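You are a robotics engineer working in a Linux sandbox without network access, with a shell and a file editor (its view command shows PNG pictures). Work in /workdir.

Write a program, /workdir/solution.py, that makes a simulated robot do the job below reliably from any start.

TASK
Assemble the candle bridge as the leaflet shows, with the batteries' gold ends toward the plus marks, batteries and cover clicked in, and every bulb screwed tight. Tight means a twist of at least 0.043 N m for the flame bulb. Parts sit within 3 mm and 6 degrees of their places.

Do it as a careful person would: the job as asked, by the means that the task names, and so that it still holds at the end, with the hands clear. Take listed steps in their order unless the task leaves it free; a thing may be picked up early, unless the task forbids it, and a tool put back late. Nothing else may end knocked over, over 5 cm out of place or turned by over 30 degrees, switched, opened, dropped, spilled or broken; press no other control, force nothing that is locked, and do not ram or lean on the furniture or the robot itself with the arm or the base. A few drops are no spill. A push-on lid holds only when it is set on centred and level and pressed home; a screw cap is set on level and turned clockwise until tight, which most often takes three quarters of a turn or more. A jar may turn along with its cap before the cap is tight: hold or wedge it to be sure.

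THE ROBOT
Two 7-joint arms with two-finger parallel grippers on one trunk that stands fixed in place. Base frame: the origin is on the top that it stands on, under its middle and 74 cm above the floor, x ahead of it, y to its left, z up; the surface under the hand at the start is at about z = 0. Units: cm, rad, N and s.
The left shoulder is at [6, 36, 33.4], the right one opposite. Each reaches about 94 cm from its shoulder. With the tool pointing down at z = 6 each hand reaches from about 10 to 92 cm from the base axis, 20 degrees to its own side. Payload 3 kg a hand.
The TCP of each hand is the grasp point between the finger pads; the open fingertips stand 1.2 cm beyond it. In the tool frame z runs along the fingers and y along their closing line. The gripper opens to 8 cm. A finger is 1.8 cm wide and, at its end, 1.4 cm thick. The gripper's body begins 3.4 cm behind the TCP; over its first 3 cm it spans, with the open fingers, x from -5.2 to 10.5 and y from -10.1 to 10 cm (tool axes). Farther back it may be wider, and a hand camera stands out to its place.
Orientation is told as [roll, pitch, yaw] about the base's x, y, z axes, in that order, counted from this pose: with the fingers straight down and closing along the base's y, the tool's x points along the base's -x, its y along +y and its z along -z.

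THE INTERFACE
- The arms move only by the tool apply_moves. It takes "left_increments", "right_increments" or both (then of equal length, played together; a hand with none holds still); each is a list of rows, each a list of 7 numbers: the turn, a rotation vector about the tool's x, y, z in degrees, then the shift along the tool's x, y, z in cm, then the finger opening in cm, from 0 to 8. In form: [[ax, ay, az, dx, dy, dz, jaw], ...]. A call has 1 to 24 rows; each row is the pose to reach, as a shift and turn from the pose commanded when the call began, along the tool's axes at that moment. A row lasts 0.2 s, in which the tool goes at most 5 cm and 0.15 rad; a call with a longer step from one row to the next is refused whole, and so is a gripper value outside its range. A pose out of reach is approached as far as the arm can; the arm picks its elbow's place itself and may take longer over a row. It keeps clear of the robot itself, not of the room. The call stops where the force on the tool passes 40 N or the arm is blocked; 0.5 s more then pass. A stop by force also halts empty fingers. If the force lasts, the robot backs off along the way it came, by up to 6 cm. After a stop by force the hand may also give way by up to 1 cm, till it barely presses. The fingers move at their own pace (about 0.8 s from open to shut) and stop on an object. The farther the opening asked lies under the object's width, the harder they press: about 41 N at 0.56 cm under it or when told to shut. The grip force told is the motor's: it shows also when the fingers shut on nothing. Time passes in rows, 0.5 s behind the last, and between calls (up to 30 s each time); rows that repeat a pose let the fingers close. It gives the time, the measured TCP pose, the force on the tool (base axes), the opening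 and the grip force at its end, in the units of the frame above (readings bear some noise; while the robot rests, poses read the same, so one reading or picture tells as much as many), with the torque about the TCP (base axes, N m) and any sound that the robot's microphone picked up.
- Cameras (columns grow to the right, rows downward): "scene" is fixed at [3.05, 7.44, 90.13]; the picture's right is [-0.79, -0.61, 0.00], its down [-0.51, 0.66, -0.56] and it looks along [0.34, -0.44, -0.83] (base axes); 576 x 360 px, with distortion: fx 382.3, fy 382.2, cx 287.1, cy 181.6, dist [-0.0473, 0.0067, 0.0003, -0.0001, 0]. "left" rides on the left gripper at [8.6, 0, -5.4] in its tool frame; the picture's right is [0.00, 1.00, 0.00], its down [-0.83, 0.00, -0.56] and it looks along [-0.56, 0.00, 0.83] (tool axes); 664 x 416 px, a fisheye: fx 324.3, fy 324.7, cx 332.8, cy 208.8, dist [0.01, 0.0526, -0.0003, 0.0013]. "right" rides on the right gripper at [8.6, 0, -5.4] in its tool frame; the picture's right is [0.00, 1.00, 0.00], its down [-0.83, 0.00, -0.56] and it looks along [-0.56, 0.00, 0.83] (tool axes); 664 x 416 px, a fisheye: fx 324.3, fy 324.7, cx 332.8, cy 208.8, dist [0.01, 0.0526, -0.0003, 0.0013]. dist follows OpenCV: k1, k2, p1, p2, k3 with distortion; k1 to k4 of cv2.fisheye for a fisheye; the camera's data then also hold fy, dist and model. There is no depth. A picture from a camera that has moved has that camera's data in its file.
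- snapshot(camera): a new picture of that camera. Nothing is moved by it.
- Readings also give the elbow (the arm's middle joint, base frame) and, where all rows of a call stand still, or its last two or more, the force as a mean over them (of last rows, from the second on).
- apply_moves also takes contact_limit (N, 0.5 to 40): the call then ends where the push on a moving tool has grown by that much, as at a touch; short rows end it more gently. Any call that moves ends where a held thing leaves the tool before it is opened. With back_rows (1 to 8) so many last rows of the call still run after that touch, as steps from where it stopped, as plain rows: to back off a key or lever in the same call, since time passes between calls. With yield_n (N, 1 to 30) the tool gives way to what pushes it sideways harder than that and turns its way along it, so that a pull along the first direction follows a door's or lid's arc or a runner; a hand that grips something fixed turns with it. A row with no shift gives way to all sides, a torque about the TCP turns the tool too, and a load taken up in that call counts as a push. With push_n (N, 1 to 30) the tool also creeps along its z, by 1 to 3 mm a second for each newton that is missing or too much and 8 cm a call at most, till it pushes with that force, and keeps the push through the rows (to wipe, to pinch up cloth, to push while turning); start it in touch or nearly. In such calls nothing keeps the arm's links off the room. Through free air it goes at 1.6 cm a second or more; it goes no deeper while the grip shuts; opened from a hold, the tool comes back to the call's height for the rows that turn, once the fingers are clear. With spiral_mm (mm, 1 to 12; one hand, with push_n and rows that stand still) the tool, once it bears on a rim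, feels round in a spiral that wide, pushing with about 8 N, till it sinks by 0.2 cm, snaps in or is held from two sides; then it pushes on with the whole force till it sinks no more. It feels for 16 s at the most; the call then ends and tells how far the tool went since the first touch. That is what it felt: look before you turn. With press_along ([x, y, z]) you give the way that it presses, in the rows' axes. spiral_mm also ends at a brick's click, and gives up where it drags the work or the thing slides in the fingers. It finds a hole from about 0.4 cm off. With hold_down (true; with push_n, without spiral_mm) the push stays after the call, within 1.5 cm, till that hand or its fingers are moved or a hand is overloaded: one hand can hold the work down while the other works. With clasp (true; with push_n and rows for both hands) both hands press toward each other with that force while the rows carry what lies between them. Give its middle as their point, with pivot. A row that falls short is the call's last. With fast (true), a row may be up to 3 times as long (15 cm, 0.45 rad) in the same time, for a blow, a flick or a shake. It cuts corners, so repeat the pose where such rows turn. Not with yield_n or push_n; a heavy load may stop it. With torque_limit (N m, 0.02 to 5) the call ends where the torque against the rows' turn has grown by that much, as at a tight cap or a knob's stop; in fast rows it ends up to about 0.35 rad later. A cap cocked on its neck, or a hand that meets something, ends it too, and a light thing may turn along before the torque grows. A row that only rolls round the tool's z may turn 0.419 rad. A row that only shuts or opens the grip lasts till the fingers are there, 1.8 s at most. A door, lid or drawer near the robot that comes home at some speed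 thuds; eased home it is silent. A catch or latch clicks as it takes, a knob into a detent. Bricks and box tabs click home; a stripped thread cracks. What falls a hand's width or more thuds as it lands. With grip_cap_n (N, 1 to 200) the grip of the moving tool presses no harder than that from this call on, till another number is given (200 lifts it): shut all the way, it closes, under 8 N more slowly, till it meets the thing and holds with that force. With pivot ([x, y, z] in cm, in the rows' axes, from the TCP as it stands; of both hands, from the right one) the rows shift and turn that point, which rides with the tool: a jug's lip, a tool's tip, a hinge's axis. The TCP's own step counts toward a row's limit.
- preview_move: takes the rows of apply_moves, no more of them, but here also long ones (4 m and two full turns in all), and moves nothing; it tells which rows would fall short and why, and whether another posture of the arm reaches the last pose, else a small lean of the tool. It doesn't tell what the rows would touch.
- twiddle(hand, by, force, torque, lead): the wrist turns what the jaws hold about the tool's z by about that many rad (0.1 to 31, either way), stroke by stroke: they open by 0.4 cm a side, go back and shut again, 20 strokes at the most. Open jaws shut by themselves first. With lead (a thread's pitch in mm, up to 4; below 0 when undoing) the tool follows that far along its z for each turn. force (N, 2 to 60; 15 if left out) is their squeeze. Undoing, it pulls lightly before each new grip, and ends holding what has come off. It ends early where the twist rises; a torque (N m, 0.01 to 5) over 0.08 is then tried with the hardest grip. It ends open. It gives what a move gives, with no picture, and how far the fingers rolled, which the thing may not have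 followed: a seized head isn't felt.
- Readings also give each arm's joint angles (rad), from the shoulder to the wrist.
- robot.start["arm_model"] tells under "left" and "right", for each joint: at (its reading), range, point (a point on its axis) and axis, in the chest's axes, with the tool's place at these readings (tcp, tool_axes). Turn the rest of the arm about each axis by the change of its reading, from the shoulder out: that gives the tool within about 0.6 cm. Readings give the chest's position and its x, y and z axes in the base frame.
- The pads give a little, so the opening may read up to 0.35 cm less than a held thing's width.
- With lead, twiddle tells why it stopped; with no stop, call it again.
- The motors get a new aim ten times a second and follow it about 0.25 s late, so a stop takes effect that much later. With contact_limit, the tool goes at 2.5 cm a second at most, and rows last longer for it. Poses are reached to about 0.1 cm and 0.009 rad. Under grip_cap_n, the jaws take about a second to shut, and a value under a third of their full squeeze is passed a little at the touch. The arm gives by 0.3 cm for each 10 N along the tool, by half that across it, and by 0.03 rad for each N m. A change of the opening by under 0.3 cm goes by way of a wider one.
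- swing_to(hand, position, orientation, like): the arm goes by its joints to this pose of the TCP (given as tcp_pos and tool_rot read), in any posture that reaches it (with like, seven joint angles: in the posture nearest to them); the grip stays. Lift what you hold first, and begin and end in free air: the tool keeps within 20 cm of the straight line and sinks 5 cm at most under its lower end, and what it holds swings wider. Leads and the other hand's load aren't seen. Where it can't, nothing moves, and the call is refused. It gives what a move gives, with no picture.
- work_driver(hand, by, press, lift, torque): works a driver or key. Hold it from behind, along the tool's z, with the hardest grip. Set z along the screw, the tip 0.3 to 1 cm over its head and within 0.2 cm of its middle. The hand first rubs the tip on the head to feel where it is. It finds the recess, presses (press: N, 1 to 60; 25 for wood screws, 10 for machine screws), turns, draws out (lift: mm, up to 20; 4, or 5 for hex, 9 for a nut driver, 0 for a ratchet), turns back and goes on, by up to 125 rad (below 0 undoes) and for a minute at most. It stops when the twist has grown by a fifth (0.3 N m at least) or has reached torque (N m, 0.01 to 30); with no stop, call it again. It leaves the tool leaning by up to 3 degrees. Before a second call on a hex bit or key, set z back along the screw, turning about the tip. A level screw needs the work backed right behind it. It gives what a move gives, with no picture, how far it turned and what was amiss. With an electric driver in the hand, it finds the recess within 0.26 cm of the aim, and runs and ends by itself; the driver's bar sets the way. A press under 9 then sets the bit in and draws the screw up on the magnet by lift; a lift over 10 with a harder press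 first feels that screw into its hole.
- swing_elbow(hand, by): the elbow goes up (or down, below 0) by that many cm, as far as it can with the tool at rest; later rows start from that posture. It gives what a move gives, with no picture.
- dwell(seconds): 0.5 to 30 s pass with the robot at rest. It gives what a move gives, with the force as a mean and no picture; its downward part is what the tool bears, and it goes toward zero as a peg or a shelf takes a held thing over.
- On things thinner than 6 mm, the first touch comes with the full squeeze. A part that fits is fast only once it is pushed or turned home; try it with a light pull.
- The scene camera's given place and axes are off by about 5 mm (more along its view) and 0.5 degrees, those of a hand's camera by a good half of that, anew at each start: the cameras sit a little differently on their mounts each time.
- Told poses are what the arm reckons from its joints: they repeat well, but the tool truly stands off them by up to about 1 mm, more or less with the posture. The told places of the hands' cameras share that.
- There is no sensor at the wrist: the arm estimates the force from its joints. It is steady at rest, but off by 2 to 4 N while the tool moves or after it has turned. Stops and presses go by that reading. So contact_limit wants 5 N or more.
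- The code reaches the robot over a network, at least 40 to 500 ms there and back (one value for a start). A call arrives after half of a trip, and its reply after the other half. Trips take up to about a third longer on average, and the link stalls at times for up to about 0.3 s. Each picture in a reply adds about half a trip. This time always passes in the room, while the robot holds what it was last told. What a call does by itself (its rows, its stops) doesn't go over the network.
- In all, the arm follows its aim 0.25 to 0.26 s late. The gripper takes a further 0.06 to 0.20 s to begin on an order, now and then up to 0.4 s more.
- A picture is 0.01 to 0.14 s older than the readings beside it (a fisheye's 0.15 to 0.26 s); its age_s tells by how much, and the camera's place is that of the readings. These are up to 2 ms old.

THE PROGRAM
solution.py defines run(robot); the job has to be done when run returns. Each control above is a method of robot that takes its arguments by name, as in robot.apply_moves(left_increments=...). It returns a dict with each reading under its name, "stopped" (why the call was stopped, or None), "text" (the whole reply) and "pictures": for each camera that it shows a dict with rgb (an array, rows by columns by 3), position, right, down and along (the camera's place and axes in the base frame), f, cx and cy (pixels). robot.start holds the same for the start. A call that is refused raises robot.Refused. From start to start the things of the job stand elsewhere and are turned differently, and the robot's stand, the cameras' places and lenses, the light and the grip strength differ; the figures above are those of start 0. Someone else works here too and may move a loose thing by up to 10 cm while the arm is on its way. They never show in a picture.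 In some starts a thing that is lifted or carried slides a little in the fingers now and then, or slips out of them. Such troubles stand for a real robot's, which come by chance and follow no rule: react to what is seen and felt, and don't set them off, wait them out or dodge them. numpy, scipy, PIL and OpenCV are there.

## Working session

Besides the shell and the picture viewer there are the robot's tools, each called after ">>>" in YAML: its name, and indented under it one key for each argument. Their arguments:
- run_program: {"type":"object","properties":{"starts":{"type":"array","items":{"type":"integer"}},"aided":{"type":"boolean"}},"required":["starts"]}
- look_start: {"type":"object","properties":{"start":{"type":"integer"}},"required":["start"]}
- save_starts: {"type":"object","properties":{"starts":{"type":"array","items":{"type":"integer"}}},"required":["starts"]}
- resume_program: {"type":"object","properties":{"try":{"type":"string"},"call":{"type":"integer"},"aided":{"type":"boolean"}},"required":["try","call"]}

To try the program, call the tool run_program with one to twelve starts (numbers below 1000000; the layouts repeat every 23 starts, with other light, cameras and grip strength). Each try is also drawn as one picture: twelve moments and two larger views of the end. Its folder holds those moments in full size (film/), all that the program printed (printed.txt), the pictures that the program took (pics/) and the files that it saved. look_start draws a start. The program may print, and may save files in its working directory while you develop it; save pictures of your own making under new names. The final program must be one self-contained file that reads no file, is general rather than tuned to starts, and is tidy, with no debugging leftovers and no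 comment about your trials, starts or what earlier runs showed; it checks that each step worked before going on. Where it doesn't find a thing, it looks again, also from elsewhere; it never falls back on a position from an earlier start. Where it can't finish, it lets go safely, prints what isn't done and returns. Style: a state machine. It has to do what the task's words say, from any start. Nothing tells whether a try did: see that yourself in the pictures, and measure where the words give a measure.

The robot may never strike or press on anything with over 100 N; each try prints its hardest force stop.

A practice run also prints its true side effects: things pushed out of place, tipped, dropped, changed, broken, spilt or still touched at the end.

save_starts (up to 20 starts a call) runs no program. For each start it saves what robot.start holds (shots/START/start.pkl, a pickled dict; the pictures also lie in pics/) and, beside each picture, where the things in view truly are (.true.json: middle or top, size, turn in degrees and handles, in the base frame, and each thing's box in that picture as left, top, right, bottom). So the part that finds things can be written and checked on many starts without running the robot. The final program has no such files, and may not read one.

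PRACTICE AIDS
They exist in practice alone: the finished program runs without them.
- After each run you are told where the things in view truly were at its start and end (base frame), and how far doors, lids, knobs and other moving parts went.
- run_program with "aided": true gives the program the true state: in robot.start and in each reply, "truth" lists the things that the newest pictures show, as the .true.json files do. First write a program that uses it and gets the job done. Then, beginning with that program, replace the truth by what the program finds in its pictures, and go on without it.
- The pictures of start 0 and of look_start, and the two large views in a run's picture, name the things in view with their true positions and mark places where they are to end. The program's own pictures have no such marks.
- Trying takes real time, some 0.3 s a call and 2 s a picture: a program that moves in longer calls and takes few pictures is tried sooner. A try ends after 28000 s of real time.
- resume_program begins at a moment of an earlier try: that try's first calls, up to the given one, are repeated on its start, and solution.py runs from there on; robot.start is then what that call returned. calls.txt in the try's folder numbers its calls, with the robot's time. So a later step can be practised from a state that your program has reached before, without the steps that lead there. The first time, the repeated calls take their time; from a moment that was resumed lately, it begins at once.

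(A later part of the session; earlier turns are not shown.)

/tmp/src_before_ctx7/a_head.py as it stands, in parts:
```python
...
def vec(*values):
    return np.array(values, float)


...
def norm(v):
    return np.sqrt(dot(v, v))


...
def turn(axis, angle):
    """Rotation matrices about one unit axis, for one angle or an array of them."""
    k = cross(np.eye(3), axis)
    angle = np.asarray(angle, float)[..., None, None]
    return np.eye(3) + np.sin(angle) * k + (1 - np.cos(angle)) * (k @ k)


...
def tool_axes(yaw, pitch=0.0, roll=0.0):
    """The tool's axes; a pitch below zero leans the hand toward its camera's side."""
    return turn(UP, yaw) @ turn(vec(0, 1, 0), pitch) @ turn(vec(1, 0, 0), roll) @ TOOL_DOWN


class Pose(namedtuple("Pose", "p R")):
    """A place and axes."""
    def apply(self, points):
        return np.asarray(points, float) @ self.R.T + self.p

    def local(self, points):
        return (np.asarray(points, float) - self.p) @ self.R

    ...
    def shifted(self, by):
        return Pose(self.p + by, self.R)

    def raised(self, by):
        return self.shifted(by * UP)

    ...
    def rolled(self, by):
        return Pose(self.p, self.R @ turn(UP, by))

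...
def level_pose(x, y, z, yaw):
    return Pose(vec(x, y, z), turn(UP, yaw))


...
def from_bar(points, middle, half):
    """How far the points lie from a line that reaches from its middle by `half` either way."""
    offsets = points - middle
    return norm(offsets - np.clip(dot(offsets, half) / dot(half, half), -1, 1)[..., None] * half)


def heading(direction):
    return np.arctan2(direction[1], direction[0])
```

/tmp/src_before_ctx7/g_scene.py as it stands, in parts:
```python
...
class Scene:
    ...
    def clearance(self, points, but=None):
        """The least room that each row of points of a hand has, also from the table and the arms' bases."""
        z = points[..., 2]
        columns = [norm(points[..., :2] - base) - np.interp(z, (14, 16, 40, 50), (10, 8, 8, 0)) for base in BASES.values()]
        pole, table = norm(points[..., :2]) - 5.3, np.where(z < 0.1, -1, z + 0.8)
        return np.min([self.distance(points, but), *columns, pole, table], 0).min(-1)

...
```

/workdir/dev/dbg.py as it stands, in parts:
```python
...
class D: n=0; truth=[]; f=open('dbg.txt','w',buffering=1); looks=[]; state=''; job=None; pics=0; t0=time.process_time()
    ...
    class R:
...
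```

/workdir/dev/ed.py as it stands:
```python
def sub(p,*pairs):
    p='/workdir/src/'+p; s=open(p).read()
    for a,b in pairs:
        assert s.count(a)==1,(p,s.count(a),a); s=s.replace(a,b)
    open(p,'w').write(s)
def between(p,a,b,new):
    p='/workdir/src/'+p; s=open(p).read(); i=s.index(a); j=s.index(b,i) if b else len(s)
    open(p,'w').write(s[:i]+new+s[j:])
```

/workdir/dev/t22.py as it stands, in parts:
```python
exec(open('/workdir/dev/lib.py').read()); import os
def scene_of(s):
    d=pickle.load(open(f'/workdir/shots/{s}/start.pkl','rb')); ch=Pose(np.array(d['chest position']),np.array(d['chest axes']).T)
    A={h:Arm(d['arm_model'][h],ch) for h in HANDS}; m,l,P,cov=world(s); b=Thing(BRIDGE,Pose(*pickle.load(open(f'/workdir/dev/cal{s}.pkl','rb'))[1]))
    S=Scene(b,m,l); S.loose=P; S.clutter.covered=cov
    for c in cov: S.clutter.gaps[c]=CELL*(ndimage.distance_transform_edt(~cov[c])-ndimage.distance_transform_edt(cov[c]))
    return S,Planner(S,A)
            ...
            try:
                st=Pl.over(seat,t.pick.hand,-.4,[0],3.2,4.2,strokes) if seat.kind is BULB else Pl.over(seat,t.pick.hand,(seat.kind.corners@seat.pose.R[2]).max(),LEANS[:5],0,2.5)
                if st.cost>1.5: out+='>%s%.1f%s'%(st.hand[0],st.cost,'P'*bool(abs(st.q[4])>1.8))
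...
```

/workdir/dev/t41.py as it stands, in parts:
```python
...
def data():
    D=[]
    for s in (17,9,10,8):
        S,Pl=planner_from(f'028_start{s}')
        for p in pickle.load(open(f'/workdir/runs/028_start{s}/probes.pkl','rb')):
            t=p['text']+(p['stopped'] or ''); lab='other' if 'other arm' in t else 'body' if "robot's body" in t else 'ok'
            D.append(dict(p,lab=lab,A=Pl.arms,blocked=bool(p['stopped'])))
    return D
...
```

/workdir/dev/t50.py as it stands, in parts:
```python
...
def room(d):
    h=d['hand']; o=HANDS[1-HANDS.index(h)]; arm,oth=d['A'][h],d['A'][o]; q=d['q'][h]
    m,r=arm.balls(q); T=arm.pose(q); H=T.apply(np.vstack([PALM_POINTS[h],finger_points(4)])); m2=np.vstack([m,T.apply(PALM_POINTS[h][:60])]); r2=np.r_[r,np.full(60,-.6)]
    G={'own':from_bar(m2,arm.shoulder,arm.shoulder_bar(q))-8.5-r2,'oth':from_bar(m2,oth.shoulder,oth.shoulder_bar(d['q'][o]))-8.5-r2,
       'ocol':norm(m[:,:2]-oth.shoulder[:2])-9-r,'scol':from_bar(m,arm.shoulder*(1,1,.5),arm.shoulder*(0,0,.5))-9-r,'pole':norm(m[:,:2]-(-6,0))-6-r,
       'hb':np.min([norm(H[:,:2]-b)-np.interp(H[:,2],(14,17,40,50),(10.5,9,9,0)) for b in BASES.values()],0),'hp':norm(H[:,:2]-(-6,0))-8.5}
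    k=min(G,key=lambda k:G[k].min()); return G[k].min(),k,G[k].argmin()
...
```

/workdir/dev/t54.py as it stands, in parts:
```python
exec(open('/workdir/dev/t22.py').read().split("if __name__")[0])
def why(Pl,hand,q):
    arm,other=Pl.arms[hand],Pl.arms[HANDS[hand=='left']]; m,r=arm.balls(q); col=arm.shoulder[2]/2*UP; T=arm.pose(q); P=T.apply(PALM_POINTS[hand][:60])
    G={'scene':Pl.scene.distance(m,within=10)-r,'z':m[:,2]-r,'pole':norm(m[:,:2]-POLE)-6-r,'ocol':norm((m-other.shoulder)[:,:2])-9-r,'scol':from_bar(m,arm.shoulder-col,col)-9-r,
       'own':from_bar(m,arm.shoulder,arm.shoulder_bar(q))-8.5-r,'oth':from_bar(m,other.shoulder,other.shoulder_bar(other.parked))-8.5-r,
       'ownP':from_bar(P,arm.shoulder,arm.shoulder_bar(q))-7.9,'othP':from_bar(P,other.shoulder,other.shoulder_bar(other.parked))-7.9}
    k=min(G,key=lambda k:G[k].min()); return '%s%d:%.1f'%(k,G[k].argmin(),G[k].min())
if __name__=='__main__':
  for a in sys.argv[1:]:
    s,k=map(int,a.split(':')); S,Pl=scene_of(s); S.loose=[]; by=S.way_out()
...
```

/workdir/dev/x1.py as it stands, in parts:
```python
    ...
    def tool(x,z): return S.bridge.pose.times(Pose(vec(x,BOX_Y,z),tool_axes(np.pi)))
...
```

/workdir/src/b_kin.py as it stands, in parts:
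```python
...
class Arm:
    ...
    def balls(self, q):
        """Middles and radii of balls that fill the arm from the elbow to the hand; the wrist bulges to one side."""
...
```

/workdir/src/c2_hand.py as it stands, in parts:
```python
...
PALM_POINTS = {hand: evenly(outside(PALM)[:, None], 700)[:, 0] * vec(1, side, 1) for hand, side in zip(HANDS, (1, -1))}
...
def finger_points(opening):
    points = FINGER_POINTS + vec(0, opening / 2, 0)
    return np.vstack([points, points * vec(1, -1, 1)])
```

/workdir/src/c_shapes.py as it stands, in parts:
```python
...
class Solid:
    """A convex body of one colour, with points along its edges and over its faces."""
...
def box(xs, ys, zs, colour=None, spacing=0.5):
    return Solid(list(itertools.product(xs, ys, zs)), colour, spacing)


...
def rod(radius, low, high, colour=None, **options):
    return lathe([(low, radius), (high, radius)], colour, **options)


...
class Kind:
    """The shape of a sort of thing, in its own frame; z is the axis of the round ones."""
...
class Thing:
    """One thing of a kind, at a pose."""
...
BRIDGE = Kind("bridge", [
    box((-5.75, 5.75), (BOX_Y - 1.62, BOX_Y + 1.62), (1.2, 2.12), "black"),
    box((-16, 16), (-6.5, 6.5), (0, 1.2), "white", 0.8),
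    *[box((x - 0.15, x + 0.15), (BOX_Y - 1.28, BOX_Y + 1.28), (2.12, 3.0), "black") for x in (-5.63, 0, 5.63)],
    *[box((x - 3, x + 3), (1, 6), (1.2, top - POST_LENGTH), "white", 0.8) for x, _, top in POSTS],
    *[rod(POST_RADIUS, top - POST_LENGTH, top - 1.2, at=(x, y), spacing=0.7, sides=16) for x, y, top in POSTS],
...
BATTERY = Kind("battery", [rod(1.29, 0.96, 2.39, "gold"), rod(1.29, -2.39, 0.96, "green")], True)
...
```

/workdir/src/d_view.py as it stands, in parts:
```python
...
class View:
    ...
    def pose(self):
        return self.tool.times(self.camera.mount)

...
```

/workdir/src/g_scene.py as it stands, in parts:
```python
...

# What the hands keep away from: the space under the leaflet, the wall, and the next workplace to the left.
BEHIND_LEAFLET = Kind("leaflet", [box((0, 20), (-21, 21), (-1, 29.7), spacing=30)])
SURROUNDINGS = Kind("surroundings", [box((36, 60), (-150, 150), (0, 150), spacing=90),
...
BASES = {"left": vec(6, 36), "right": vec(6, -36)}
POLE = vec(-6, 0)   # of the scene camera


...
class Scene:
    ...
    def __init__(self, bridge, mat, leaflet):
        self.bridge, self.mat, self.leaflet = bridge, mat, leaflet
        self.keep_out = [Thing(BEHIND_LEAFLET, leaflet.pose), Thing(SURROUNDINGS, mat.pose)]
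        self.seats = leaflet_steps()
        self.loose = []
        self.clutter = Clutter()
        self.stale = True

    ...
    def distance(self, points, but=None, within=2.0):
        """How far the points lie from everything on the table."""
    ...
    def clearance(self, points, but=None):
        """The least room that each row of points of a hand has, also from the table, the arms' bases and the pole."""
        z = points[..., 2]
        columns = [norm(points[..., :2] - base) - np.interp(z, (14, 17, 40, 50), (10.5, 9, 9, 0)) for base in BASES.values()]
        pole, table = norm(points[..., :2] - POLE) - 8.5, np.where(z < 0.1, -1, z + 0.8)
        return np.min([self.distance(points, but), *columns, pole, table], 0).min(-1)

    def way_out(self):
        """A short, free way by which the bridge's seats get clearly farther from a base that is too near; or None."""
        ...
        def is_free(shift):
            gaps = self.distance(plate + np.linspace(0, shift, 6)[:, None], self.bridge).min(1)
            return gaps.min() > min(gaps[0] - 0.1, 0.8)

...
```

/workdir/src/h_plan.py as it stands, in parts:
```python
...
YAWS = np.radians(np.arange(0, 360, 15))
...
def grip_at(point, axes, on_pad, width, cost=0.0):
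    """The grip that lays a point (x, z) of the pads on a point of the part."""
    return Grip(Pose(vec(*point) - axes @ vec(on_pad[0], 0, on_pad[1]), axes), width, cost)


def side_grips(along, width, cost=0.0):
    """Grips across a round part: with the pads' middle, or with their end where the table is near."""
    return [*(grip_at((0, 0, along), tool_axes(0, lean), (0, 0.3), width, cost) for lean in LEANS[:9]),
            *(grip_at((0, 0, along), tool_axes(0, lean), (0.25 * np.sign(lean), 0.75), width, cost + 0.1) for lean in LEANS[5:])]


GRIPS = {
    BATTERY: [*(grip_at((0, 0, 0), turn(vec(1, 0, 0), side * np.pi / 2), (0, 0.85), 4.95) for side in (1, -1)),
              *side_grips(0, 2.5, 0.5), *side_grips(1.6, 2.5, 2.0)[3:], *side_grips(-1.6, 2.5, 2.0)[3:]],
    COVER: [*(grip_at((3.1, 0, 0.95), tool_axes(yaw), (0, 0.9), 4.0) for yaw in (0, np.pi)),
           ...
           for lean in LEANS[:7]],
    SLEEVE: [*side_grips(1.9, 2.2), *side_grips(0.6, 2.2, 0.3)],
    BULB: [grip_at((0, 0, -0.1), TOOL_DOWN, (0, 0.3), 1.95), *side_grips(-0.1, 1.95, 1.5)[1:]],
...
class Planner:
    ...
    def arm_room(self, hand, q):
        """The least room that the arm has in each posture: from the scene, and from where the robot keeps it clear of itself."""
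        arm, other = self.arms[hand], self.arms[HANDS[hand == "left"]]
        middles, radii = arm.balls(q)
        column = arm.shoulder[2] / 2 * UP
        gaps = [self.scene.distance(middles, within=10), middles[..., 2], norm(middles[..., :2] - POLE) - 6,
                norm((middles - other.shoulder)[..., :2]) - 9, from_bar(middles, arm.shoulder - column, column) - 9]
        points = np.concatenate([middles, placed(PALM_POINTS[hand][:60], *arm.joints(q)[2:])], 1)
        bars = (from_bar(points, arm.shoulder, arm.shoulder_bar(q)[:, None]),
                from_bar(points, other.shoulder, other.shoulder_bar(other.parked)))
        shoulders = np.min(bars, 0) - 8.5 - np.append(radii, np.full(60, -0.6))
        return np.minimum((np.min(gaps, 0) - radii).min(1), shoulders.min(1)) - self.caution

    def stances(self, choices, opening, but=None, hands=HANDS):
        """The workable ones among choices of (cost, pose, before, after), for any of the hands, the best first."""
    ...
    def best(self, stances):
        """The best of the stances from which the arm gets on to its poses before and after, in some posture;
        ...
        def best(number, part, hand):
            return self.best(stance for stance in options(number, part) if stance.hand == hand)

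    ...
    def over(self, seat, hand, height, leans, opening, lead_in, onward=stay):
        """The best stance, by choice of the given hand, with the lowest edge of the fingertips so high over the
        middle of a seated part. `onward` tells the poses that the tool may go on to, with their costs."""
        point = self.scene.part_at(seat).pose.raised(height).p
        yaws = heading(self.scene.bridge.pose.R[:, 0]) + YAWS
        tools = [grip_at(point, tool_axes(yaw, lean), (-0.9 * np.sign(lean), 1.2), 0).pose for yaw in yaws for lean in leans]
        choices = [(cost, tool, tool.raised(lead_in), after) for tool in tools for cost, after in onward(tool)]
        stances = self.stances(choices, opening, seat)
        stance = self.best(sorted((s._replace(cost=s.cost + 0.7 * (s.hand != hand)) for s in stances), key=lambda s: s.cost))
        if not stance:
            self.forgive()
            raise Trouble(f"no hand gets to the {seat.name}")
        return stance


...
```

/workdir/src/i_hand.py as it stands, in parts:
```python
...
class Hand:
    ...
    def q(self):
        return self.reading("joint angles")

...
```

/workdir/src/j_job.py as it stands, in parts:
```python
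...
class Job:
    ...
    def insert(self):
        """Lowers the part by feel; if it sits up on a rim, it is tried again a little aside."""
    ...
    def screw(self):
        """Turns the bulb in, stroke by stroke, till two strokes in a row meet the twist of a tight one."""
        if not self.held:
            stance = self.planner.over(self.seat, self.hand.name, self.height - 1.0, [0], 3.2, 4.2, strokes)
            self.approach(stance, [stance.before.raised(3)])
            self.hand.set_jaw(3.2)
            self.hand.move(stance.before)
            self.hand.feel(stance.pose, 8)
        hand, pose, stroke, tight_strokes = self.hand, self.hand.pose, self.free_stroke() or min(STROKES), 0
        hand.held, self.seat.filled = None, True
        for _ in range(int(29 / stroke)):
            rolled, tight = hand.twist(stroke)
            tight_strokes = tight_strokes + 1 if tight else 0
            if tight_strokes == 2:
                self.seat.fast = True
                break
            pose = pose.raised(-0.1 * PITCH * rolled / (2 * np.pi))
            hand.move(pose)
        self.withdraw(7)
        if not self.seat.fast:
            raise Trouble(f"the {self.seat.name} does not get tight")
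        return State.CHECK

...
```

View /tmp/m.png

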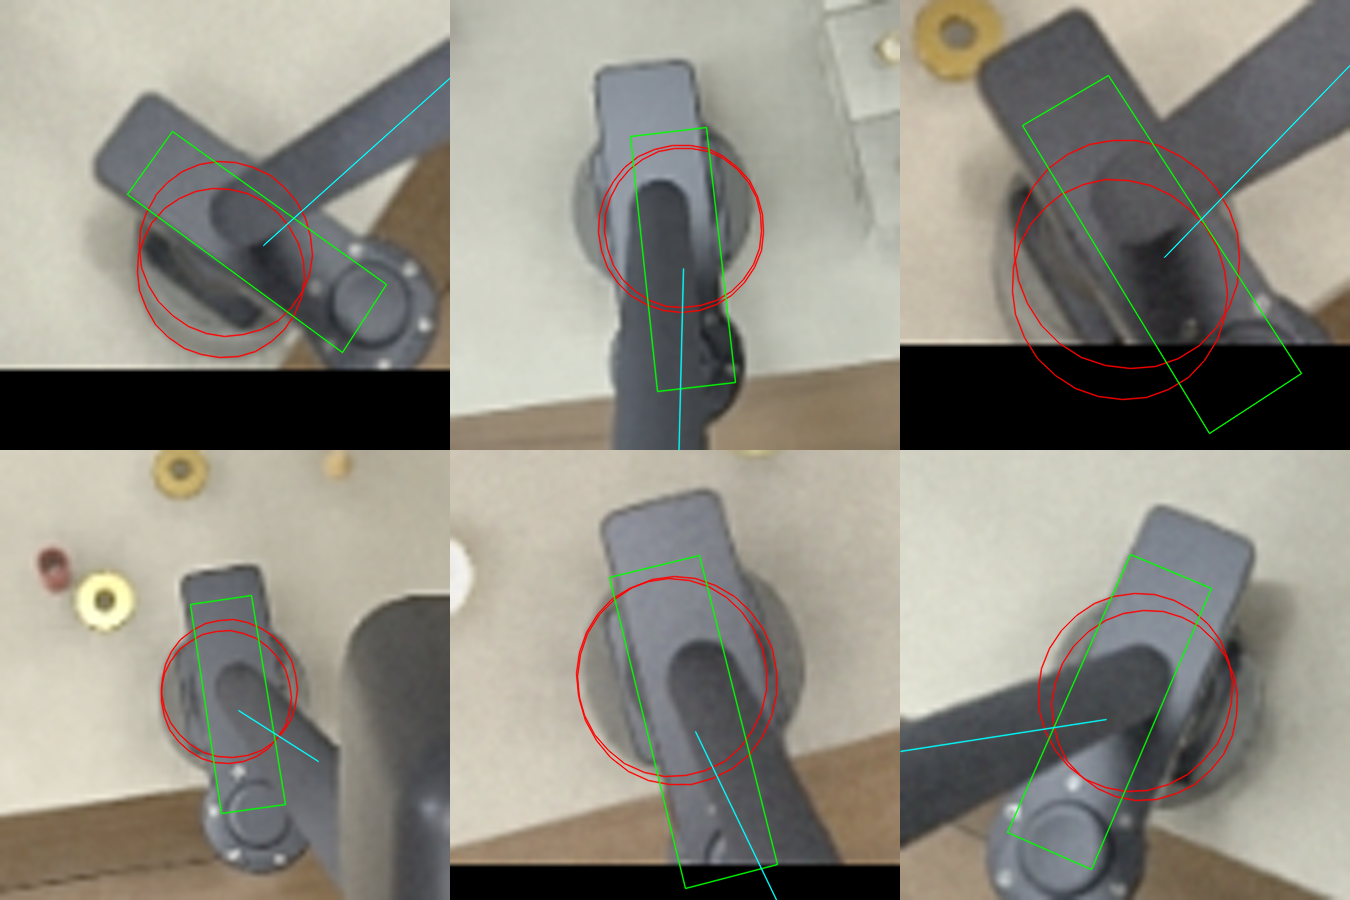

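```bash
cd /workdir && export OMP_NUM_THREADS=1 && cat > dev/t57.py <<'EOF'
from t50 import *
E=[d for d in D if room(d)[1] in('pole','hp') and d['lab']!='other' and room(d)[0]<6]
def gap(d,mid,half,cam=True):
    h=d['hand']; m,r=d['A'][h].balls(d['q'][h]); T=d['A'][h].pose(d['q'][h]); P=PALM_POINTS[h]; P=P if cam else P[P[:,0]<3.3]
    return (from_bar(m,mid,half)-r).min(),from_bar(T.apply(np.vstack([P,finger_points(4)])),mid,half).min()
for name,mid,half in (('lean',vec(-8.7,0,50),vec(-10,0,45)),('up0',vec(0,0,50),vec(0,0,50)),('up-6',vec(-6,0,50),vec(0,0,50)),('up-9',vec(-9,0,50),vec(0,0,50))):
  for cam in (1,0):
    G=np.array([gap(d,mid,half,cam) for d in E]); b=np.array([d['lab']=='body' for d in E]); g=G.min(1)
    print(name,cam,'body',np.sort(g[b]).round(0).astype(int),'ok',np.sort(g[~b])[:14].round(0).astype(int))
print([ (d['lab'],d['stopped']) for d in E if d['stopped']])
EOF
python3 dev/t57.py | sed 1,2d; sed -n 1,46p dev/x20.py
```

```text
lean 1 body [1 1 1 1 1 1 2 2 2 2 2 2 2 2 2 2 2 2 2 2 3 3 3 3 3 7] ok [2 2 2 2 2 2 2 2 2 3 3 3 3 3]
lean 0 body [1 1 1 1 2 2 2 2 2 2 2 2 2 2 2 2 2 3 3 3 3 3 3 3 3 7] ok [2 2 2 2 2 2 2 3 3 3 3 3 3 4]
up0 1 body [-3 -3 -2 -2 -1 -1  0  0  0  1  1  1  1  1  1  1  1  2  2  2  2  3  3  3  3  4] ok [-2 -1 -1 -1  0  0  0  0  0  0  0  0  1  1]
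up0 0 body [-3 -3 -2 -2 -1 -1  0  0  0  1  1  1  1  1  1  1  1  2  2  2  2  3  3  3  3  4] ok [-2 -1 -1 -1  0  0  0  0  0  0  0  1  1  1]
up-6 1 body [1 1 2 2 2 3 3 4 4 4 4 5 5 5 5 5 6 6 6 6 6 6 6 7 8 8] ok [1 1 1 2 3 3 3 3 4 4 4 5 5 5]
up-6 0 body [1 1 2 2 2 3 3 4 4 4 4 5 5 5 5 5 6 6 6 6 6 6 6 7 8 8] ok [1 1 1 2 3 3 3 4 4 4 5 5 5 5]
up-9 1 body [ 3  3  3  4  4  5  6  7  7  7  7  7  8  8  8  8  8  8  9  9  9  9  9  9 11 11] ok [3 3 3 4 5 6 6 6 6 6 6 7 7 8]
up-9 0 body [ 3  3  3  4  4  5  6  7  7  7  7  7  8  8  8  8  8  8  9  9  9  9  9  9 11 11] ok [3 3 3 4 5 6 6 6 6 6 7 7 7 8]
[('body', "stopped in row 15 (left hand): the arm was blocked (arm near the robot's body); the commanded pose is now the measured one"), ('body', "stopped in row 12 (left hand): the arm was blocked (arm near the robot's body); the commanded pose is now the measured one")]

import os,re
def probes(J,seed,N):
    rng=np.random.default_rng(seed); S,Pl=J.scene,J.planner; out=[]
    def room(hand,q,poses):
        track,ok=J.hands[hand].arm.follow(q,poses)
        pts=placed(np.vstack([PALM_POINTS,finger_points(4)]),*stacked(poses)); 
        far=norm(pts[...,:2])>6
        d=np.where(far,S.distance(pts),9).min(); m,r=J.hands[hand].arm.balls(track); 
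        return ok and d>1.0 and pts[...,2].min()>0.8 and (np.where(norm(m[...,:2])>14,S.distance(m,within=10),99)-r).min()>1 and (m[...,2]-r).min()>1
    def rec(tag,r):
        t=[l for l in r['text'].split('\n') if 'out of reach' in l]
        out.append(dict(tag=tag,hand=J.hand.name,q={h:J.hands[h].q for h in HANDS},text=(t[0] if t else ''),stopped=r['stopped'],pose=tuple(J.hand.pose)))
        pickle.dump(out,open('probes.pkl','wb')); return t or r['stopped']
    def rows(h,poses):
        steps=[h.pose.inverse().times(p) for p in poses[:24]]
        return J.link.call('apply_moves',**{h.name+'_increments':[[*np.degrees(to_rotvec(s.R)).tolist(),*s.p.tolist(),4.] for s in steps]})
    n=0; fails=0
    while n<N and fails<25:
        name=HANDS[(n//12+seed)%2]; other=HANDS[1-HANDS.index(name)]; sg=1 if other=='left' else -1
        try:
            if n%12==0:
                J.use(other); q1=rng.uniform(-2.3,0.3); (qp,),_=J.hand.arm.easiest(*stacked([PARKING[other]]))
                qq=qp.copy(); qq[1]=0; qq[0]=q1; qq[2]=qp[0]+qp[2]-q1; qq[3]=1.9; qq[4]=0; qq[5]=1.2
                J.travel(J.hand.arm.pose(qq),qq); J.park(name) if False else 0
            J.hand=h=J.hands[name]; kind=rng.choice(['other','own','pole'],p=[.5,.37,.13])
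            for _ in range(3000):
                c=BASES[other] if kind=='other' else BASES[name] if kind=='own' else vec(0,0)
                a=rng.uniform(-.7,1.9)*(-sg) if kind=='other' else rng.uniform(-1.4,1.9)*sg if kind=='own' else rng.uniform(-1.5,1.5)
                d=vec(np.cos(a),np.sin(a),0); r0={'other':rng.uniform(9,18),'own':rng.uniform(11,22),'pole':rng.uniform(4,9)}[kind]
                R=tool_axes(rng.uniform(-np.pi,np.pi),rng.choice([0,0,0,.26,-.26,.52,-.52,.8,-.8]),rng.choice([0,0,0,.2,-.2]))
                z=rng.choice([rng.uniform(2.2,8),rng.uniform(8,24)]); tgt=Pose(vec(*c,z)+r0*d,R); st=tgt.shifted(d*rng.uniform(8,16)+UP*rng.uniform(0,4))
                (Q,),(C,)=h.arm.choices(*stacked([st])); ok=np.flatnonzero(C<C.min()+(3 if kind=='own' else .3))
                if not np.isfinite(C.min()): continue
                q=Q[rng.choice(ok)]
                if Pl.arm_room(name,q)<2 or S.clearance(st.apply(PALM_POINTS)[None])[0]<1.5: continue
                if room(name,q,line([st,tgt],2)): break
            n+=1; say('PROBE',n,kind)
            J.travel(st,q); out.append(dict(tag='start',hand=name,q={x:J.hands[x].q for x in HANDS},text='',stopped=None,pose=tuple(h.pose)))
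            rec(kind,rows(h,line([h.pose,tgt],1.0)))
            if rec('back',rows(h,line([h.pose,st],2.0))):
                for k,v in enumerate([d,UP,-UP,cross(d,UP),-cross(d,UP),d+UP]):
                    if not rec(f'escape{k}',rows(h,line([h.pose,h.pose.shifted(3*v)],1.5))) and not rec('back2',rows(h,line([h.pose,st],2.0))): break
        except Trouble as e:
            say('TROUBLE',e); fails+=1; n+=(n%12==0)
    J.finish()
```

```bash
cd /workdir && export OMP_NUM_THREADS=1 OPENBLAS_NUM_THREADS=1 && cat > dev/t58.py <<'EOF'
from t41 import *
o=[]
for d in data():
    h=d['hand']; T=d['A'][h].pose(d['q'][h]); H=T.apply(np.vstack([PALM_POINTS[h],finger_points(4)]))
    for n,b in BASES.items():
        g=norm(H[:,:2]-b)-np.interp(H[:,2],(14,17,40,50),(10.5,9,9,0)); i=g.argmin()
        if g[i]<.6 and H[i,2]<24: o.append((int(abs(np.degrees(heading(H[i,:2]-b)))),int(H[i,2]),round(float(norm(H[i,:2]-b)),1),d['lab'][0],'c'*bool(T.local(H[i])[0]>3.3)))
for lo,hi in ((0,6),(6,10),(10,14),(14,18),(18,24)):
    print(lo,hi); print('  ',*['%d:%.1f%s'%(a,r,c) for a,z,r,l,c in sorted(o) if lo<=z<hi and l!='o'+'k'[:0] or False][:0])
EOF
cat > dev/t58.py <<'EOF'
from t41 import *
o=[]
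for d in data():
    h=d['hand']; T=d['A'][h].pose(d['q'][h]); H=T.apply(np.vstack([PALM_POINTS[h],finger_points(4)]))
    for n,b in BASES.items():
        g=norm(H[:,:2]-b)-np.interp(H[:,2],(14,17,40,50),(10.5,9,9,0)); i=g.argmin()
        if g[i]<.6 and H[i,2]<24: o.append((int(abs(np.degrees(heading(H[i,:2]-b)))),H[i,2],norm(H[i,:2]-b),d['lab']!='ok','c'*bool(T.local(H[i])[0]>3.3)))
for lo,hi in ((0,6),(6,10),(10,14),(14,18),(18,24)):
    print(lo,hi,'refused',*['%d:%.1f%s'%(a,r,c) for a,z,r,l,c in sorted(o) if lo<=z<hi and l])
    print('     ok',*['%d:%.1f%s'%(a,r,c) for a,z,r,l,c in sorted(o) if lo<=z<hi and not l])
EOF
python3 dev/t58.py; cat dev/t19.py
cat > /tmp/e3.py <<'EOF'
import sys; sys.path.insert(0,'/workdir/dev')
from ed import *
sub('g_scene.py',
("POLE = vec(-6, 0)   # of the scene camera\n",""),
("# What the hands keep away from: the space under the leaflet, the wall, and the next workplace to the left.\n",
'''# What the hands keep away from: the stand between the arms with its leaning mast, the space under the leaflet,
# the wall, and the next workplace to the left.
STAND = Kind("stand", [rod(4.7, 0, 6, spacing=9), box((-11, 7.5), (-2.5, 2.5), (6, 10.5), spacing=9),
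                       Solid([[x + 2.4 - 0.223 * z, y, z] for x, y, z in rod(3.6, 6, 110, spacing=90).corners], spacing=90)])
'''),
("self.keep_out = [Thing(BEHIND","self.keep_out = [Thing(STAND, level_pose(0, 0, 0, 0)), Thing(BEHIND"),
("""        pole, table = norm(points[..., :2] - POLE) - 8.5, np.where(z < 0.1, -1, z + 0.8)
        return np.min([self.distance(points, but), *columns, pole, table], 0).min(-1)
""","""        return np.min([self.distance(points, but), *columns, np.where(z < 0.1, -1, z + 0.8)], 0).min(-1)
"""),
("also from the table, the arms' bases and the pole.","also from the table and the arms' bases."))
sub('h_plan.py',
("""middles[..., 2], norm(middles[..., :2] - POLE) - 6,
                norm((middles - other.shoulder)[..., :2]) - 9, from_bar""","""middles[..., 2], norm((middles - other.shoulder)[..., :2]) - 9,
                from_bar"""),
("""GRIPS = {
    BATTERY: [*(grip_at((0, 0, 0), turn(vec(1, 0, 0), side * np.pi / 2), (0, 0.85), 4.95) for side in (1, -1)),
              *side_grips(0, 2.5, 0.5),""",'''def end_grips(length):
    return [grip_at((0, 0, 0), turn(vec(1, 0, 0), side * np.pi / 2), (0, 0.85), length) for side in (1, -1)]


GRIPS = {
    BATTERY: [*end_grips(4.95), *side_grips(0, 2.5, 0.5),'''),
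("*side_grips(0.6, 2.2, 0.3)]","*side_grips(0.6, 2.2, 0.3), *end_grips(5.8)]"))
sub('j_job.py',("self.height - 1.0, [0], 3.2, 4.2, strokes)","self.height - 1.0, (0, 0.08, -0.08), 3.2, 3.4, strokes)"))
sub('h_plan.py',("choices = [(cost, tool, tool.raised(lead_in), after)","choices = [(cost + 1.0 * (tool.R[2, 2] > -0.999), tool, tool.raised(lead_in), after)"))
EOF
python3 /tmp/e3.py; sed -i 's/-.4,\[0\],3.2,4.2,strokes/-.4,(0,.08,-.08),3.2,3.4,strokes/' dev/t22.py; sed -i "s/'pole':norm(m\[:,:2\]-POLE)-6-r,//" dev/t54.py
```

```text
0 6 refused 57:10.3
     ok
6 10 refused 28:10.1 55:10.3 63:10.5
     ok 1:10.3 34:11.0c 58:9.2
10 14 refused 0:10.1 4:9.9 4:10.1 5:10.5c 6:9.7 7:10.4 10:10.5c 13:9.8 17:10.4 18:10.1 21:10.0 22:9.9 24:10.3 35:9.9 37:10.0 37:10.1 37:11.0 40:10.3 42:9.3 43:10.2 43:9.5 45:10.9 45:10.1 45:10.0 47:10.3 51:10.6 51:10.2 51:10.4 53:10.3 54:10.7 56:10.6 57:10.7 57:10.4 60:10.2 63:9.6c 63:10.1c 67:10.1 69:10.1 71:10.0 71:10.1 72:10.7 85:10.0
     ok 38:10.1c 57:10.3 83:10.7 87:9.6 105:10.9
14 18 refused 0:9.3 4:9.1 9:9.5 11:10.8 11:9.7 21:10.3 32:8.7 38:9.6 48:10.1 51:9.8 58:9.7 68:10.4 74:10.0 92:10.4 93:10.0 93:8.9c
     ok 24:7.5
18 24 refused 14:6.3c 20:7.7c 23:8.1 23:8.1 26:5.5c 39:9.1 45:5.4 68:6.9 71:7.6 72:6.4 81:8.3c
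     ok 5:9.0 11:9.1c 35:8.9 47:6.1 52:8.9 62:6.5c 65:8.9 65:8.6
exec(open('/workdir/dev/lib.py').read())
NAME={'battery':BATTERY,'battery cover':COVER,'drip ring':RING,'candle sleeve':SLEEVE,'flame bulb':BULB}
for s in map(int,sys.argv[1:]):
    V,cams,b=survey(s); T=alltruth(s); t=time.time(); m=find_mat(V); l=find_leaflet(V,m); t1=time.time()-t
    where=lambda p:np.all((m.pose.local(p)[:,:2]>(-46,-54))&(m.pose.local(p)[:,:2]<(36,45)),1); P=[]; out=''
    for kind,n in ((COVER,1),(SLEEVE,5),(BATTERY,2),(BULB,5),(RING,5)):
        F=find(kind,n+1,V,[b,l,*P],where,.05); P+=F[:n]
        d=lambda c:min([norm(c.pose.p-t['centre']) for t in T if NAME.get(t['name']) is kind]+[99])
        out+=' | '+' '.join('%d%s'%(100*c.evidence,'' if n<3 or d(c)<.45 else '(%.1f)'%d(c)) for c in F[:n] if n<3 or d(c)>=.45 or c is F[min(n,len(F))-1])+' >'+''.join('%d'%(100*c.evidence) for c in F[n:])+' MISS'*(len(F)<n)
    t2=time.time()-t; C=Clutter(); C.update(V,[b,l,*P]); print(s,'%.0f %.0f %.0f'%(t1,t2,time.time()-t),m.pose.local(l.pose.p)[1].round(1),out)
    pickle.dump((tuple(m.pose),tuple(l.pose),[(p.kind.name,tuple(p.pose)) for p in P],C.covered),open(f'dev/world{s}.pkl','wb'))
```

```bash
cd /workdir && export OMP_NUM_THREADS=1 OPENBLAS_NUM_THREADS=1 && sed -i 's/(14, 17, 40, 50), (10.5, 9, 9, 0)/(15, 19, 40, 50), (10.5, 8.8, 8.8, 0)/' src/g_scene.py && cat > /tmp/e4.py <<'EOF'
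import sys; sys.path.insert(0,'/workdir/dev')
from ed import *
between('g_scene.py',"    def way_out(","        def is_free(",'''    def way_out(self):
        """A short, free way by which the battery box gets clearly farther from a base that is too near; or None."""
        seats = self.bridge.pose.apply([seat.pose.p for seat in self.seats[:3]])
        plate = self.bridge.pose.apply(BRIDGE.solids[1].edges[:, 0])

        def room(shift):
            return min(norm((seats + shift)[:, :2] - base).min() for base in BASES.values())

''')
EOF
python3 /tmp/e4.py; (python3 dev/t19.py 0 5 6 8 1 3 7 10 13 15 19 21 > /tmp/a.txt 2>&1 & python3 dev/t19.py 12 16 18 22 2 4 9 11 14 17 20 > /tmp/b.txt 2>&1; wait; cat /tmp/a.txt /tmp/b.txt)
```

```text
0 2 13 13 -4.2  | 38 > | 59 >21 | 58 44 >9 | 49 >22 | 65 >
5 1 11 11 -0.2  | 50 > | 76 >25 | 64 59 >7 | 21 >7 | 60 >
6 1 10 11 -1.1  | 38 > | 62 >32 | 55 53 >10 | 51 >19 | 52 >6
8 1 11 11 0.7  | 40 > | 48 >31 | 57 36 >7 | 44 >30 | 42 >
1 1 11 11 0.0  | 31 > | 42 >20 | 57 46 >8 | 57 >9 | 69 >
3 1 11 11 -4.0  | 43 > | 55 >22 | 60 55 >11 | 52 >18 | 61 >
7 1 11 12 0.0  | 46 > | 50 >25 | 65 58 >7 | 53 >13 | 66 >
10 1 11 11 0.0  | 35 > | 54 >25 | 49 44 >10 | 54 >18 | 61 >
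13 1 11 11 1.4  | 41 > | 66 >27 | 62 58 >8 | 58 >20 | 37 >
15 1 12 12 0.0  | 38 > | 72 >31 | 60 53 >8 | 46 >13 | 54 >
19 1 11 11 -0.0  | 31 > | 53 >33 | 59 56 >10 | 60 > | 69 >
21 1 11 11 1.8  | 38 > | 62 >28 | 53 45 >10 | 47 >14 | 54 >
12 2 12 13 0.6  | 34 > | 71 >26 | 63 58 >8 | 52 >25 | 62 >
16 1 10 11 -2.9  | 62 > | 62 >33 | 57 46 >9 | 55 >20 | 32 >
18 1 11 11 -1.2  | 38 > | 60 >21 | 68 54 >11 | 46 >18 | 57 >
22 1 11 12 -1.6  | 42 > | 57 >28 | 53 49 >7 | 50 > | 69 >
2 1 11 11 -0.0  | 38 > | 50(0.5) >28 | 55 54 >9 | 49 >17 | 68 >
4 1 10 11 0.2  | 51 > | 48 >34 | 58 50 >6 | 53 >22 | 60 >
9 1 12 12 -0.1  | 43 > | 65 >35 | 49 46 >10 | 54 >12 | 61 >11
11 1 11 11 0.1  | 50 > | 64 >25 | 49 46 >9 | 51(1.0) > | 45 >
14 1 11 11 0.7  | 48 >5 | 67 >33 | 57 50 >7 | 53 >18 | 56 >
17 1 12 12 0.2  | 41 > | 55 >32 | 57 43 >10 | 54 >19 | 44 > MISS
20 1 10 11 2.3  | 39 > | 35 >24 | 55 51 >7 | 46 > | 55 >
```

```bash
cd /workdir && export OMP_NUM_THREADS=1 OPENBLAS_NUM_THREADS=1 && (timeout 570 python3 dev/t22.py 0 5 6 8 11 15 17 19 > /tmp/a.txt 2>&1 & timeout 570 python3 dev/t22.py 12 16 18 22 20 14 3 21 > /tmp/b.txt 2>&1; wait; cat /tmp/a.txt /tmp/b.txt)
```

```text
0 35s 3s [17 14  3  0  1  1]  |bat r2.2(15/15P)>r1.7P r3.1(0/0)>r1.6 |cov r3.6(0/0 z5.3)>r2.1 |dri l2.8(29/30) r l r l |sle l r2.4(45/45) l2.9(30/60) r3.0(30/60) r3.7(15/75) |bul r4.0(45/45)>NOOVER r r2.7(29/30)>NOOVER r r
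5 41s 21s [22  8  1  1  3  2  1]  shift[2.2 2.7] l0.3 |bat r3.8(0/0P)>l2.7 [bat r0.4(0/0)] r6.7(0/0P)>r3.7P |cov r5.6(0/0 z5.1P)>r4.4P |dri l r l l l4.1(30/30~) |sle l r l r r2.6(45/45) |bul l r r r2.4(30/30) r5.2(59/59)
6 36s 11s [18 13  3  2  0  2]  shift[1.5 4.2] l0.3 |bat l r3.8(15/0P) |cov [cov r3.0(0/0 z3.5p)] l2.9(0/0 z5.2) |dri l2.5(19/29) l l l r3.9(15/14) |sle l l r r l |bul l2.5(29/29)>r3.6 l l>NOOVER r r4.3(44/45)
8 22s 4s [17 18  0  3]  shift[2.9 3.4] l0.0 |bat l r3.5(0/15P) |cov [cov r3.0(29/29 z2.3)] l3.1(0/0 z5.2) |dri l l l r l3.4(15/15) |sle l l l l l2.8(30/59) |bul l r l r r
11 19s 3s [21 13  1  0  0  0  1]  |bat r l6.0(0/15) |cov r3.2(0/0 z5.3) |dri r r l r [sle l0.0(0/0)] l |sle l l l r r |bul r l l l2.7(35/29) NONE
15 29s 5s [21 11  3  1  1  0  1]  |bat l r |cov l5.6(0/0 z5.3) |dri r r r l2.5(30/29) l2.6(30/29) |sle l l l l [sle r0.3(15/15)] r4.5(30/59) |bul r l r r l
17 23s 7s [20 16  0  3  1]  |bat r r3.5(9/15P) |cov [cov r3.7(30/29 z2.3)] l3.1(0/0 z5.3) |dri r l l l [sle l0.1(0/0)] [bul r0.4(0/0)] NONE |sle r l l l r2.8(30/59) |bul r l l l r
19 17s 2s [22 14  2]  |bat r r |cov l3.4(0/0 z5.3) |dri r r l l3.9(14/15~) [sle r0.3(14/14)] r |sle r l r l r2.8(45/45) |bul r l l l r
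12 42s 21s [15 15  2  1  1]  shift[4.5 0. ] l0.0 |bat r2.2(15/0P) l4.6(15/0~) |cov r6.0(0/0 z5.2P)>l1.6 |dri l l l l!route0!route1 r3.7(14/15p) |sle l l l l l |bul l l2.5(0/0) l2.6(30/30) r3.0(29/30) r5.2(59/59)
16 49s 20s [18 12  3  1  1  2  1]  |bat l r2.4(12/15) |cov r5.4(0/0 z5.3P)>l1.6 |dri r2.3(29/29) l l2.6(30/29) r6.2(45/44~) [sle l0.3(15/14)] l2.1(30/29) |sle l l l l l |bul l2.6(29/29)>r9.2P r2.7(29/29) r3.7(29/29)>NOOVER r3.0(30/29) r3.8(29/29)>l6.5
18 35s 18s [13 12  6  3  2  1  1]  shift[ 4.2 -1.5] r2.1 |bat r2.1(0/15P)>r2.4P r2.9(0/0P)>r1.7P |cov r5.4(0/0 z5.2P)>r2.4P |dri r r r3.0(14/15) r3.3(45/45) [sle l0.0(0/0)] r |sle r r r r r2.9(45/45) |bul r r r r2.1(14/15) r
22 33s 17s [19 10  7  1  0  0  1]  |bat r3.4(30/0P) [bat r5.3(0/0p)] l |cov r5.5(0/0 z5.4P)>l1.6 |dri l l l l l |sle l l l l l |bul l r l r l2.5(30/30)
20 24s 9s [22 10  4  2]  |bat r l2.9(0/30) |cov l3.5(0/0 z5.3) |dri r l r l [sle l3.9(14/14p)] l6.9(0/0p) |sle r l r r r |bul l l l l l
14 28s 3s [23  7  8]  |bat l6.6(17/21) [bat r7.7(45/45)] l2.2(15/0) |cov l3.8(0/0 z5.2) |dri l l l l r3.2(0/0~) |sle l r r l2.4(30/59) r3.2(30/59) |bul l l l l r
3 17s 3s [22 10  3  1]  |bat l r2.2(0/0) |cov r6.9(17/0 z5.3~) |dri r l r r r3.4(29/30~) |sle l l l r l2.6(30/59) |bul r l r l l2.6(15/15)
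21 21s 3s [19 14  4  0  1]  |bat r [bat r2.8(17/15)] l |cov l3.0(0/0 z5.2) |dri r l r r3.1(33/45) r5.5(29/30) |sle r l r r l2.6(30/59) |bul r l r l r
```

```bash
cd /workdir && export OMP_NUM_THREADS=1 OPENBLAS_NUM_THREADS=1 && cat > dev/t59.py <<'EOF'
exec(open('/workdir/dev/t54.py').read().split("if __name__=='__main__':\n  for a")[0].replace("if __name__","if 0 and __name__") if 0 else open('/workdir/dev/t54.py').read().rsplit("if __name__",1)[0])
S,Pl=scene_of(20); S.loose=[]; S.bridge.pose=S.bridge.pose.shifted(vec(0,300,0))
# reach of the own (right) arm and the other (left) arm, tool down, by radius from the right base
for z in (11.6,13.8,16):
  for lean in (0,.08,.16,.26):
    o=[]
    for r in range(16,34,1):
        pt=vec(6+r,-36,z); T=[Pose(pt,tool_axes(y,l)) for y in YAWS[::2] for l in {lean,-lean}]
        st=Pl.stances([(0,t,t.raised(3.4),t.rolled(.6)) for t in T],3.2,None,['right']); b=Pl.best(st)
        o.append('%d:%s'%(r,'%.0f%s'%(b.cost,'P'*bool(abs(b.q[4])>1.8)) if b else '~' if st else '-'))
    print(z,lean,*o,flush=True)
EOF
timeout 500 python3 dev/t59.py
```

```text
11.6 0 16:- 17:- 18:- 19:- 20:~ 21:5P 22:~ 23:~ 24:~ 25:~ 26:~ 27:~ 28:~ 29:3 30:1 31:1 32:1 33:1
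11.6 0.08 16:~ 17:- 18:- 19:~ 20:~ 21:6P 22:4P 23:4P 24:3P 25:3P 26:3P 27:2 28:1 29:1 30:1 31:1 32:1 33:0
11.6 0.16 16:- 17:~ 18:~ 19:~ 20:4P 21:3P 22:3P 23:3P 24:3P 25:3P 26:1 27:1 28:1 29:1 30:1 31:0 32:0 33:0
11.6 0.26 16:- 17:- 18:- 19:~ 20:~ 21:4P 22:3P 23:3P 24:2 25:1 26:1 27:1 28:1 29:1 30:0 31:0 32:0 33:0
13.8 0 16:- 17:- 18:- 19:- 20:~ 21:~ 22:~ 23:~ 24:~ 25:~ 26:~ 27:~ 28:~ 29:1 30:1 31:1 32:1 33:1
13.8 0.08 16:- 17:- 18:~ 19:~ 20:~ 21:9P 22:~ 23:~ 24:~ 25:~ 26:~ 27:1 28:1 29:1 30:1 31:1 32:1 33:0
13.8 0.16 16:- 17:- 18:~ 19:~ 20:4P 21:3P 22:4P 23:3P 24:3P 25:3P 26:1 27:1 28:1 29:1 30:1 31:0 32:0 33:0
13.8 0.26 16:- 17:- 18:- 19:~ 20:4P 21:3P 22:3P 23:3P 24:1 25:1 26:1 27:1 28:1 29:0 30:0 31:0 32:0 33:0
16 0 16:- 17:- 18:- 19:- 20:- 21:- 22:- 23:- 24:- 25:- 26:- 27:- 28:- 29:1 30:1 31:1 32:1 33:1
16 0.08 16:- 17:- 18:~ 19:~ 20:~ 21:~ 22:~ 23:~ 24:~ 25:~ 26:~ 27:1 28:1 29:1 30:1 31:1 32:0 33:0
16 0.16 16:- 17:~ 18:- 19:~ 20:~ 21:~ 22:~ 23:~ 24:~ 25:~ 26:1 27:1 28:1 29:1 30:1 31:0 32:0 33:0
16 0.26 16:- 17:- 18:- 19:~ 20:~ 21:4P 22:4P 23:3P 24:1 25:1 26:1 27:1 28:1 29:0 30:0 31:0 32:0 33:0
```

```bash
cd /workdir && export OMP_NUM_THREADS=1 OPENBLAS_NUM_THREADS=1 && python3 dev/t54.py 0:13 0:15 6:15 16:15 | cut -c1-330
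```

```text
0:13 [ 23.2   -37.966  11.611] [np.float64(76.0), np.float64(17.0)]
  left -180:c2.0/oth6:-7.8 -160:c2.0/oth6:-7.7 -140:c0.6/oth6:-7.8 -120:c-2.1/oth6:-7.7 -100:c-2.8/oth6:-7.6 -80:c-2.4/oth6:-7.8 -60:c-0.6/oth6:-7.6 -40:c-0.5/oth6:-7.8 -20:c-2.6/oth6:-7.7 0:c-2.8/oth6:-7.5 20:c-1.4/oth6:-7.8 40:c0.4/oth6:-8.1 60:c-2.3/oth6:-5.1 80:c-2.8/oth6:-6.6 100:c-2.6/oth6:-7.7 120:c-0.4/oth6:-7.8 140:c2.0
  right -180:c2.0/own9:-2.3P -160:c2.0/own9:-2.2P -140:c0.7/own9:-2.3P -120:c-2.1/own9:-2.2P -100:c-2.8/own9:-2.3P -80:c-2.8/own9:-2.3P -60:c-0.7/own9:-2.4P -40:c-0.5/own9:-2.3P -20:c-2.6/own9:-2.2P 0:c-2.8/own9:-2.3P 20:c-1.4/own9:-2.3P 40:c0.5/own9:-2.4P 60:c-2.0/own9:-2.3P 80:c-2.8/own9:-2.4P 100:c-2.6/own9:-2.3P 120:c-0.4/ow
0:15 [ 28.656 -40.463  13.811] [np.float64(80.0), np.float64(23.0)]
  left -180:c2.0/oth6:-1.6 -160:c2.0/oth5:-2.3 -140:c2.0/oth5:-1.8 -120:c2.0/oth5:-2.6 -100:c2.0/oth5:-2.0 -80:c2.0/oth6:-1.6 -60:c2.0/oth5:-2.3 -40:c2.0/oth5:-1.7 -20:c2.0/oth5:-2.5 0:c2.0/oth5:-2.0 20:c2.0/oth5:-2.8 40:c2.0/oth5:-3.6 60:- 80:c2.0/oth6:-1.2 100:c2.0/oth5:-2.3 120:c2.0/oth5:-1.8 140:c2.0/oth5:-2.6 160:c2.0/oth5:
  right -180:c2.0/own9:3.3P -160:c2.0/own9:3.4P -140:c2.0/own9:3.4P -120:c2.0/ownP6:3.0P -100:c2.0/ownP6:2.6P -80:c2.0/ownP42:2.4P -60:c2.0/own9:3.4P -40:c2.0/own9:3.4P -20:c2.0/own9:3.3P 0:c2.0/own9:3.4P 20:c2.0/own9:3.3P 40:c2.0/own9:3.4P 60:c2.0/ownP25:2.3P 80:c2.0/ownP25:2.4P 100:c2.0/ownP0:2.3P 120:c2.0/own9:3.4P 140:c2.0/o
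6:15 [ 7.866 -8.965 13.79 ] [np.float64(45.0), np.float64(27.0)]
  left -180:c2.0/scene6:-3.0 -160:c1.0/scene6:-2.7 -140:c-0.7/scene6:-3.1 -120:c-0.5/scene6:-2.9 -100:c1.8/scene6:-2.6 -80:c2.0/scene6:-3.0 -60:c-0.2/scene6:-2.7 -40:c-0.9/scene6:-3.1 -20:c0.4/scene6:-2.8 0:c2.0/scene6:-2.6 20:c0.7/scene6:-3.0 40:c-0.6/scene0:4.0 60:c-0.5/scene6:1.5 80:c1.8/scene6:-3.0 100:c2.0/scene6:-2.7 120:c
  right -180:- -160:c1.0/scene6:-0.4 -140:- -120:c-0.7/own5:-5.3 -100:- -80:- -60:- -40:- -20:c0.4/own5:-5.3 0:c2.0/scene6:-0.3 20:- 40:c-0.5/own5:-5.3 60:- 80:- 100:c2.0/scene6:-0.4 120:- 140:c2.0/own5:-5.3 160:-
16:15 [ 24.096 -35.933  13.841] [np.float64(74.0), np.float64(18.0)]
  left -180:c2.0/oth6:-2.8 -160:c2.0/oth6:-2.5 -140:c2.0/ocol6:-3.0 -120:c0.3/oth6:-2.6 -100:c-1.1/oth6:-2.3 -80:c-1.0/oth6:-2.8 -60:c0.3/oth6:-2.4 -40:c1.9/ocol6:-3.0 -20:c-0.8/oth6:-2.6 0:c-1.3/oth6:-2.3 20:c-0.9/oth6:-2.8 40:c1.8/ocol6:-5.4 60:c0.1/oth6:0.7 80:c-1.2/oth6:-0.9 100:c-1.1/oth6:-2.5 120:c0.3/ocol6:-3.0 140:c2.0/o
  right -180:c2.0/own9:-0.1P -160:c2.0/own9:0.1P -140:c2.0/own9:-0.2P -120:c0.3/own9:-0.0P -100:c-1.1/own9:-0.1P -80:c-1.2/own9:-0.1P -60:c0.0/own9:0.1P -40:c1.9/own9:-0.2P -20:c-0.8/own9:-0.0P 0:c-1.3/own9:-0.3P 20:c-0.9/own9:-0.1P 40:c1.8/own9:0.1P 60:c0.3/own9:-0.0P 80:c-1.0/own9:-0.3P 100:c-1.1/own9:0.1P 120:c0.3/own9:-0.2P 
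```

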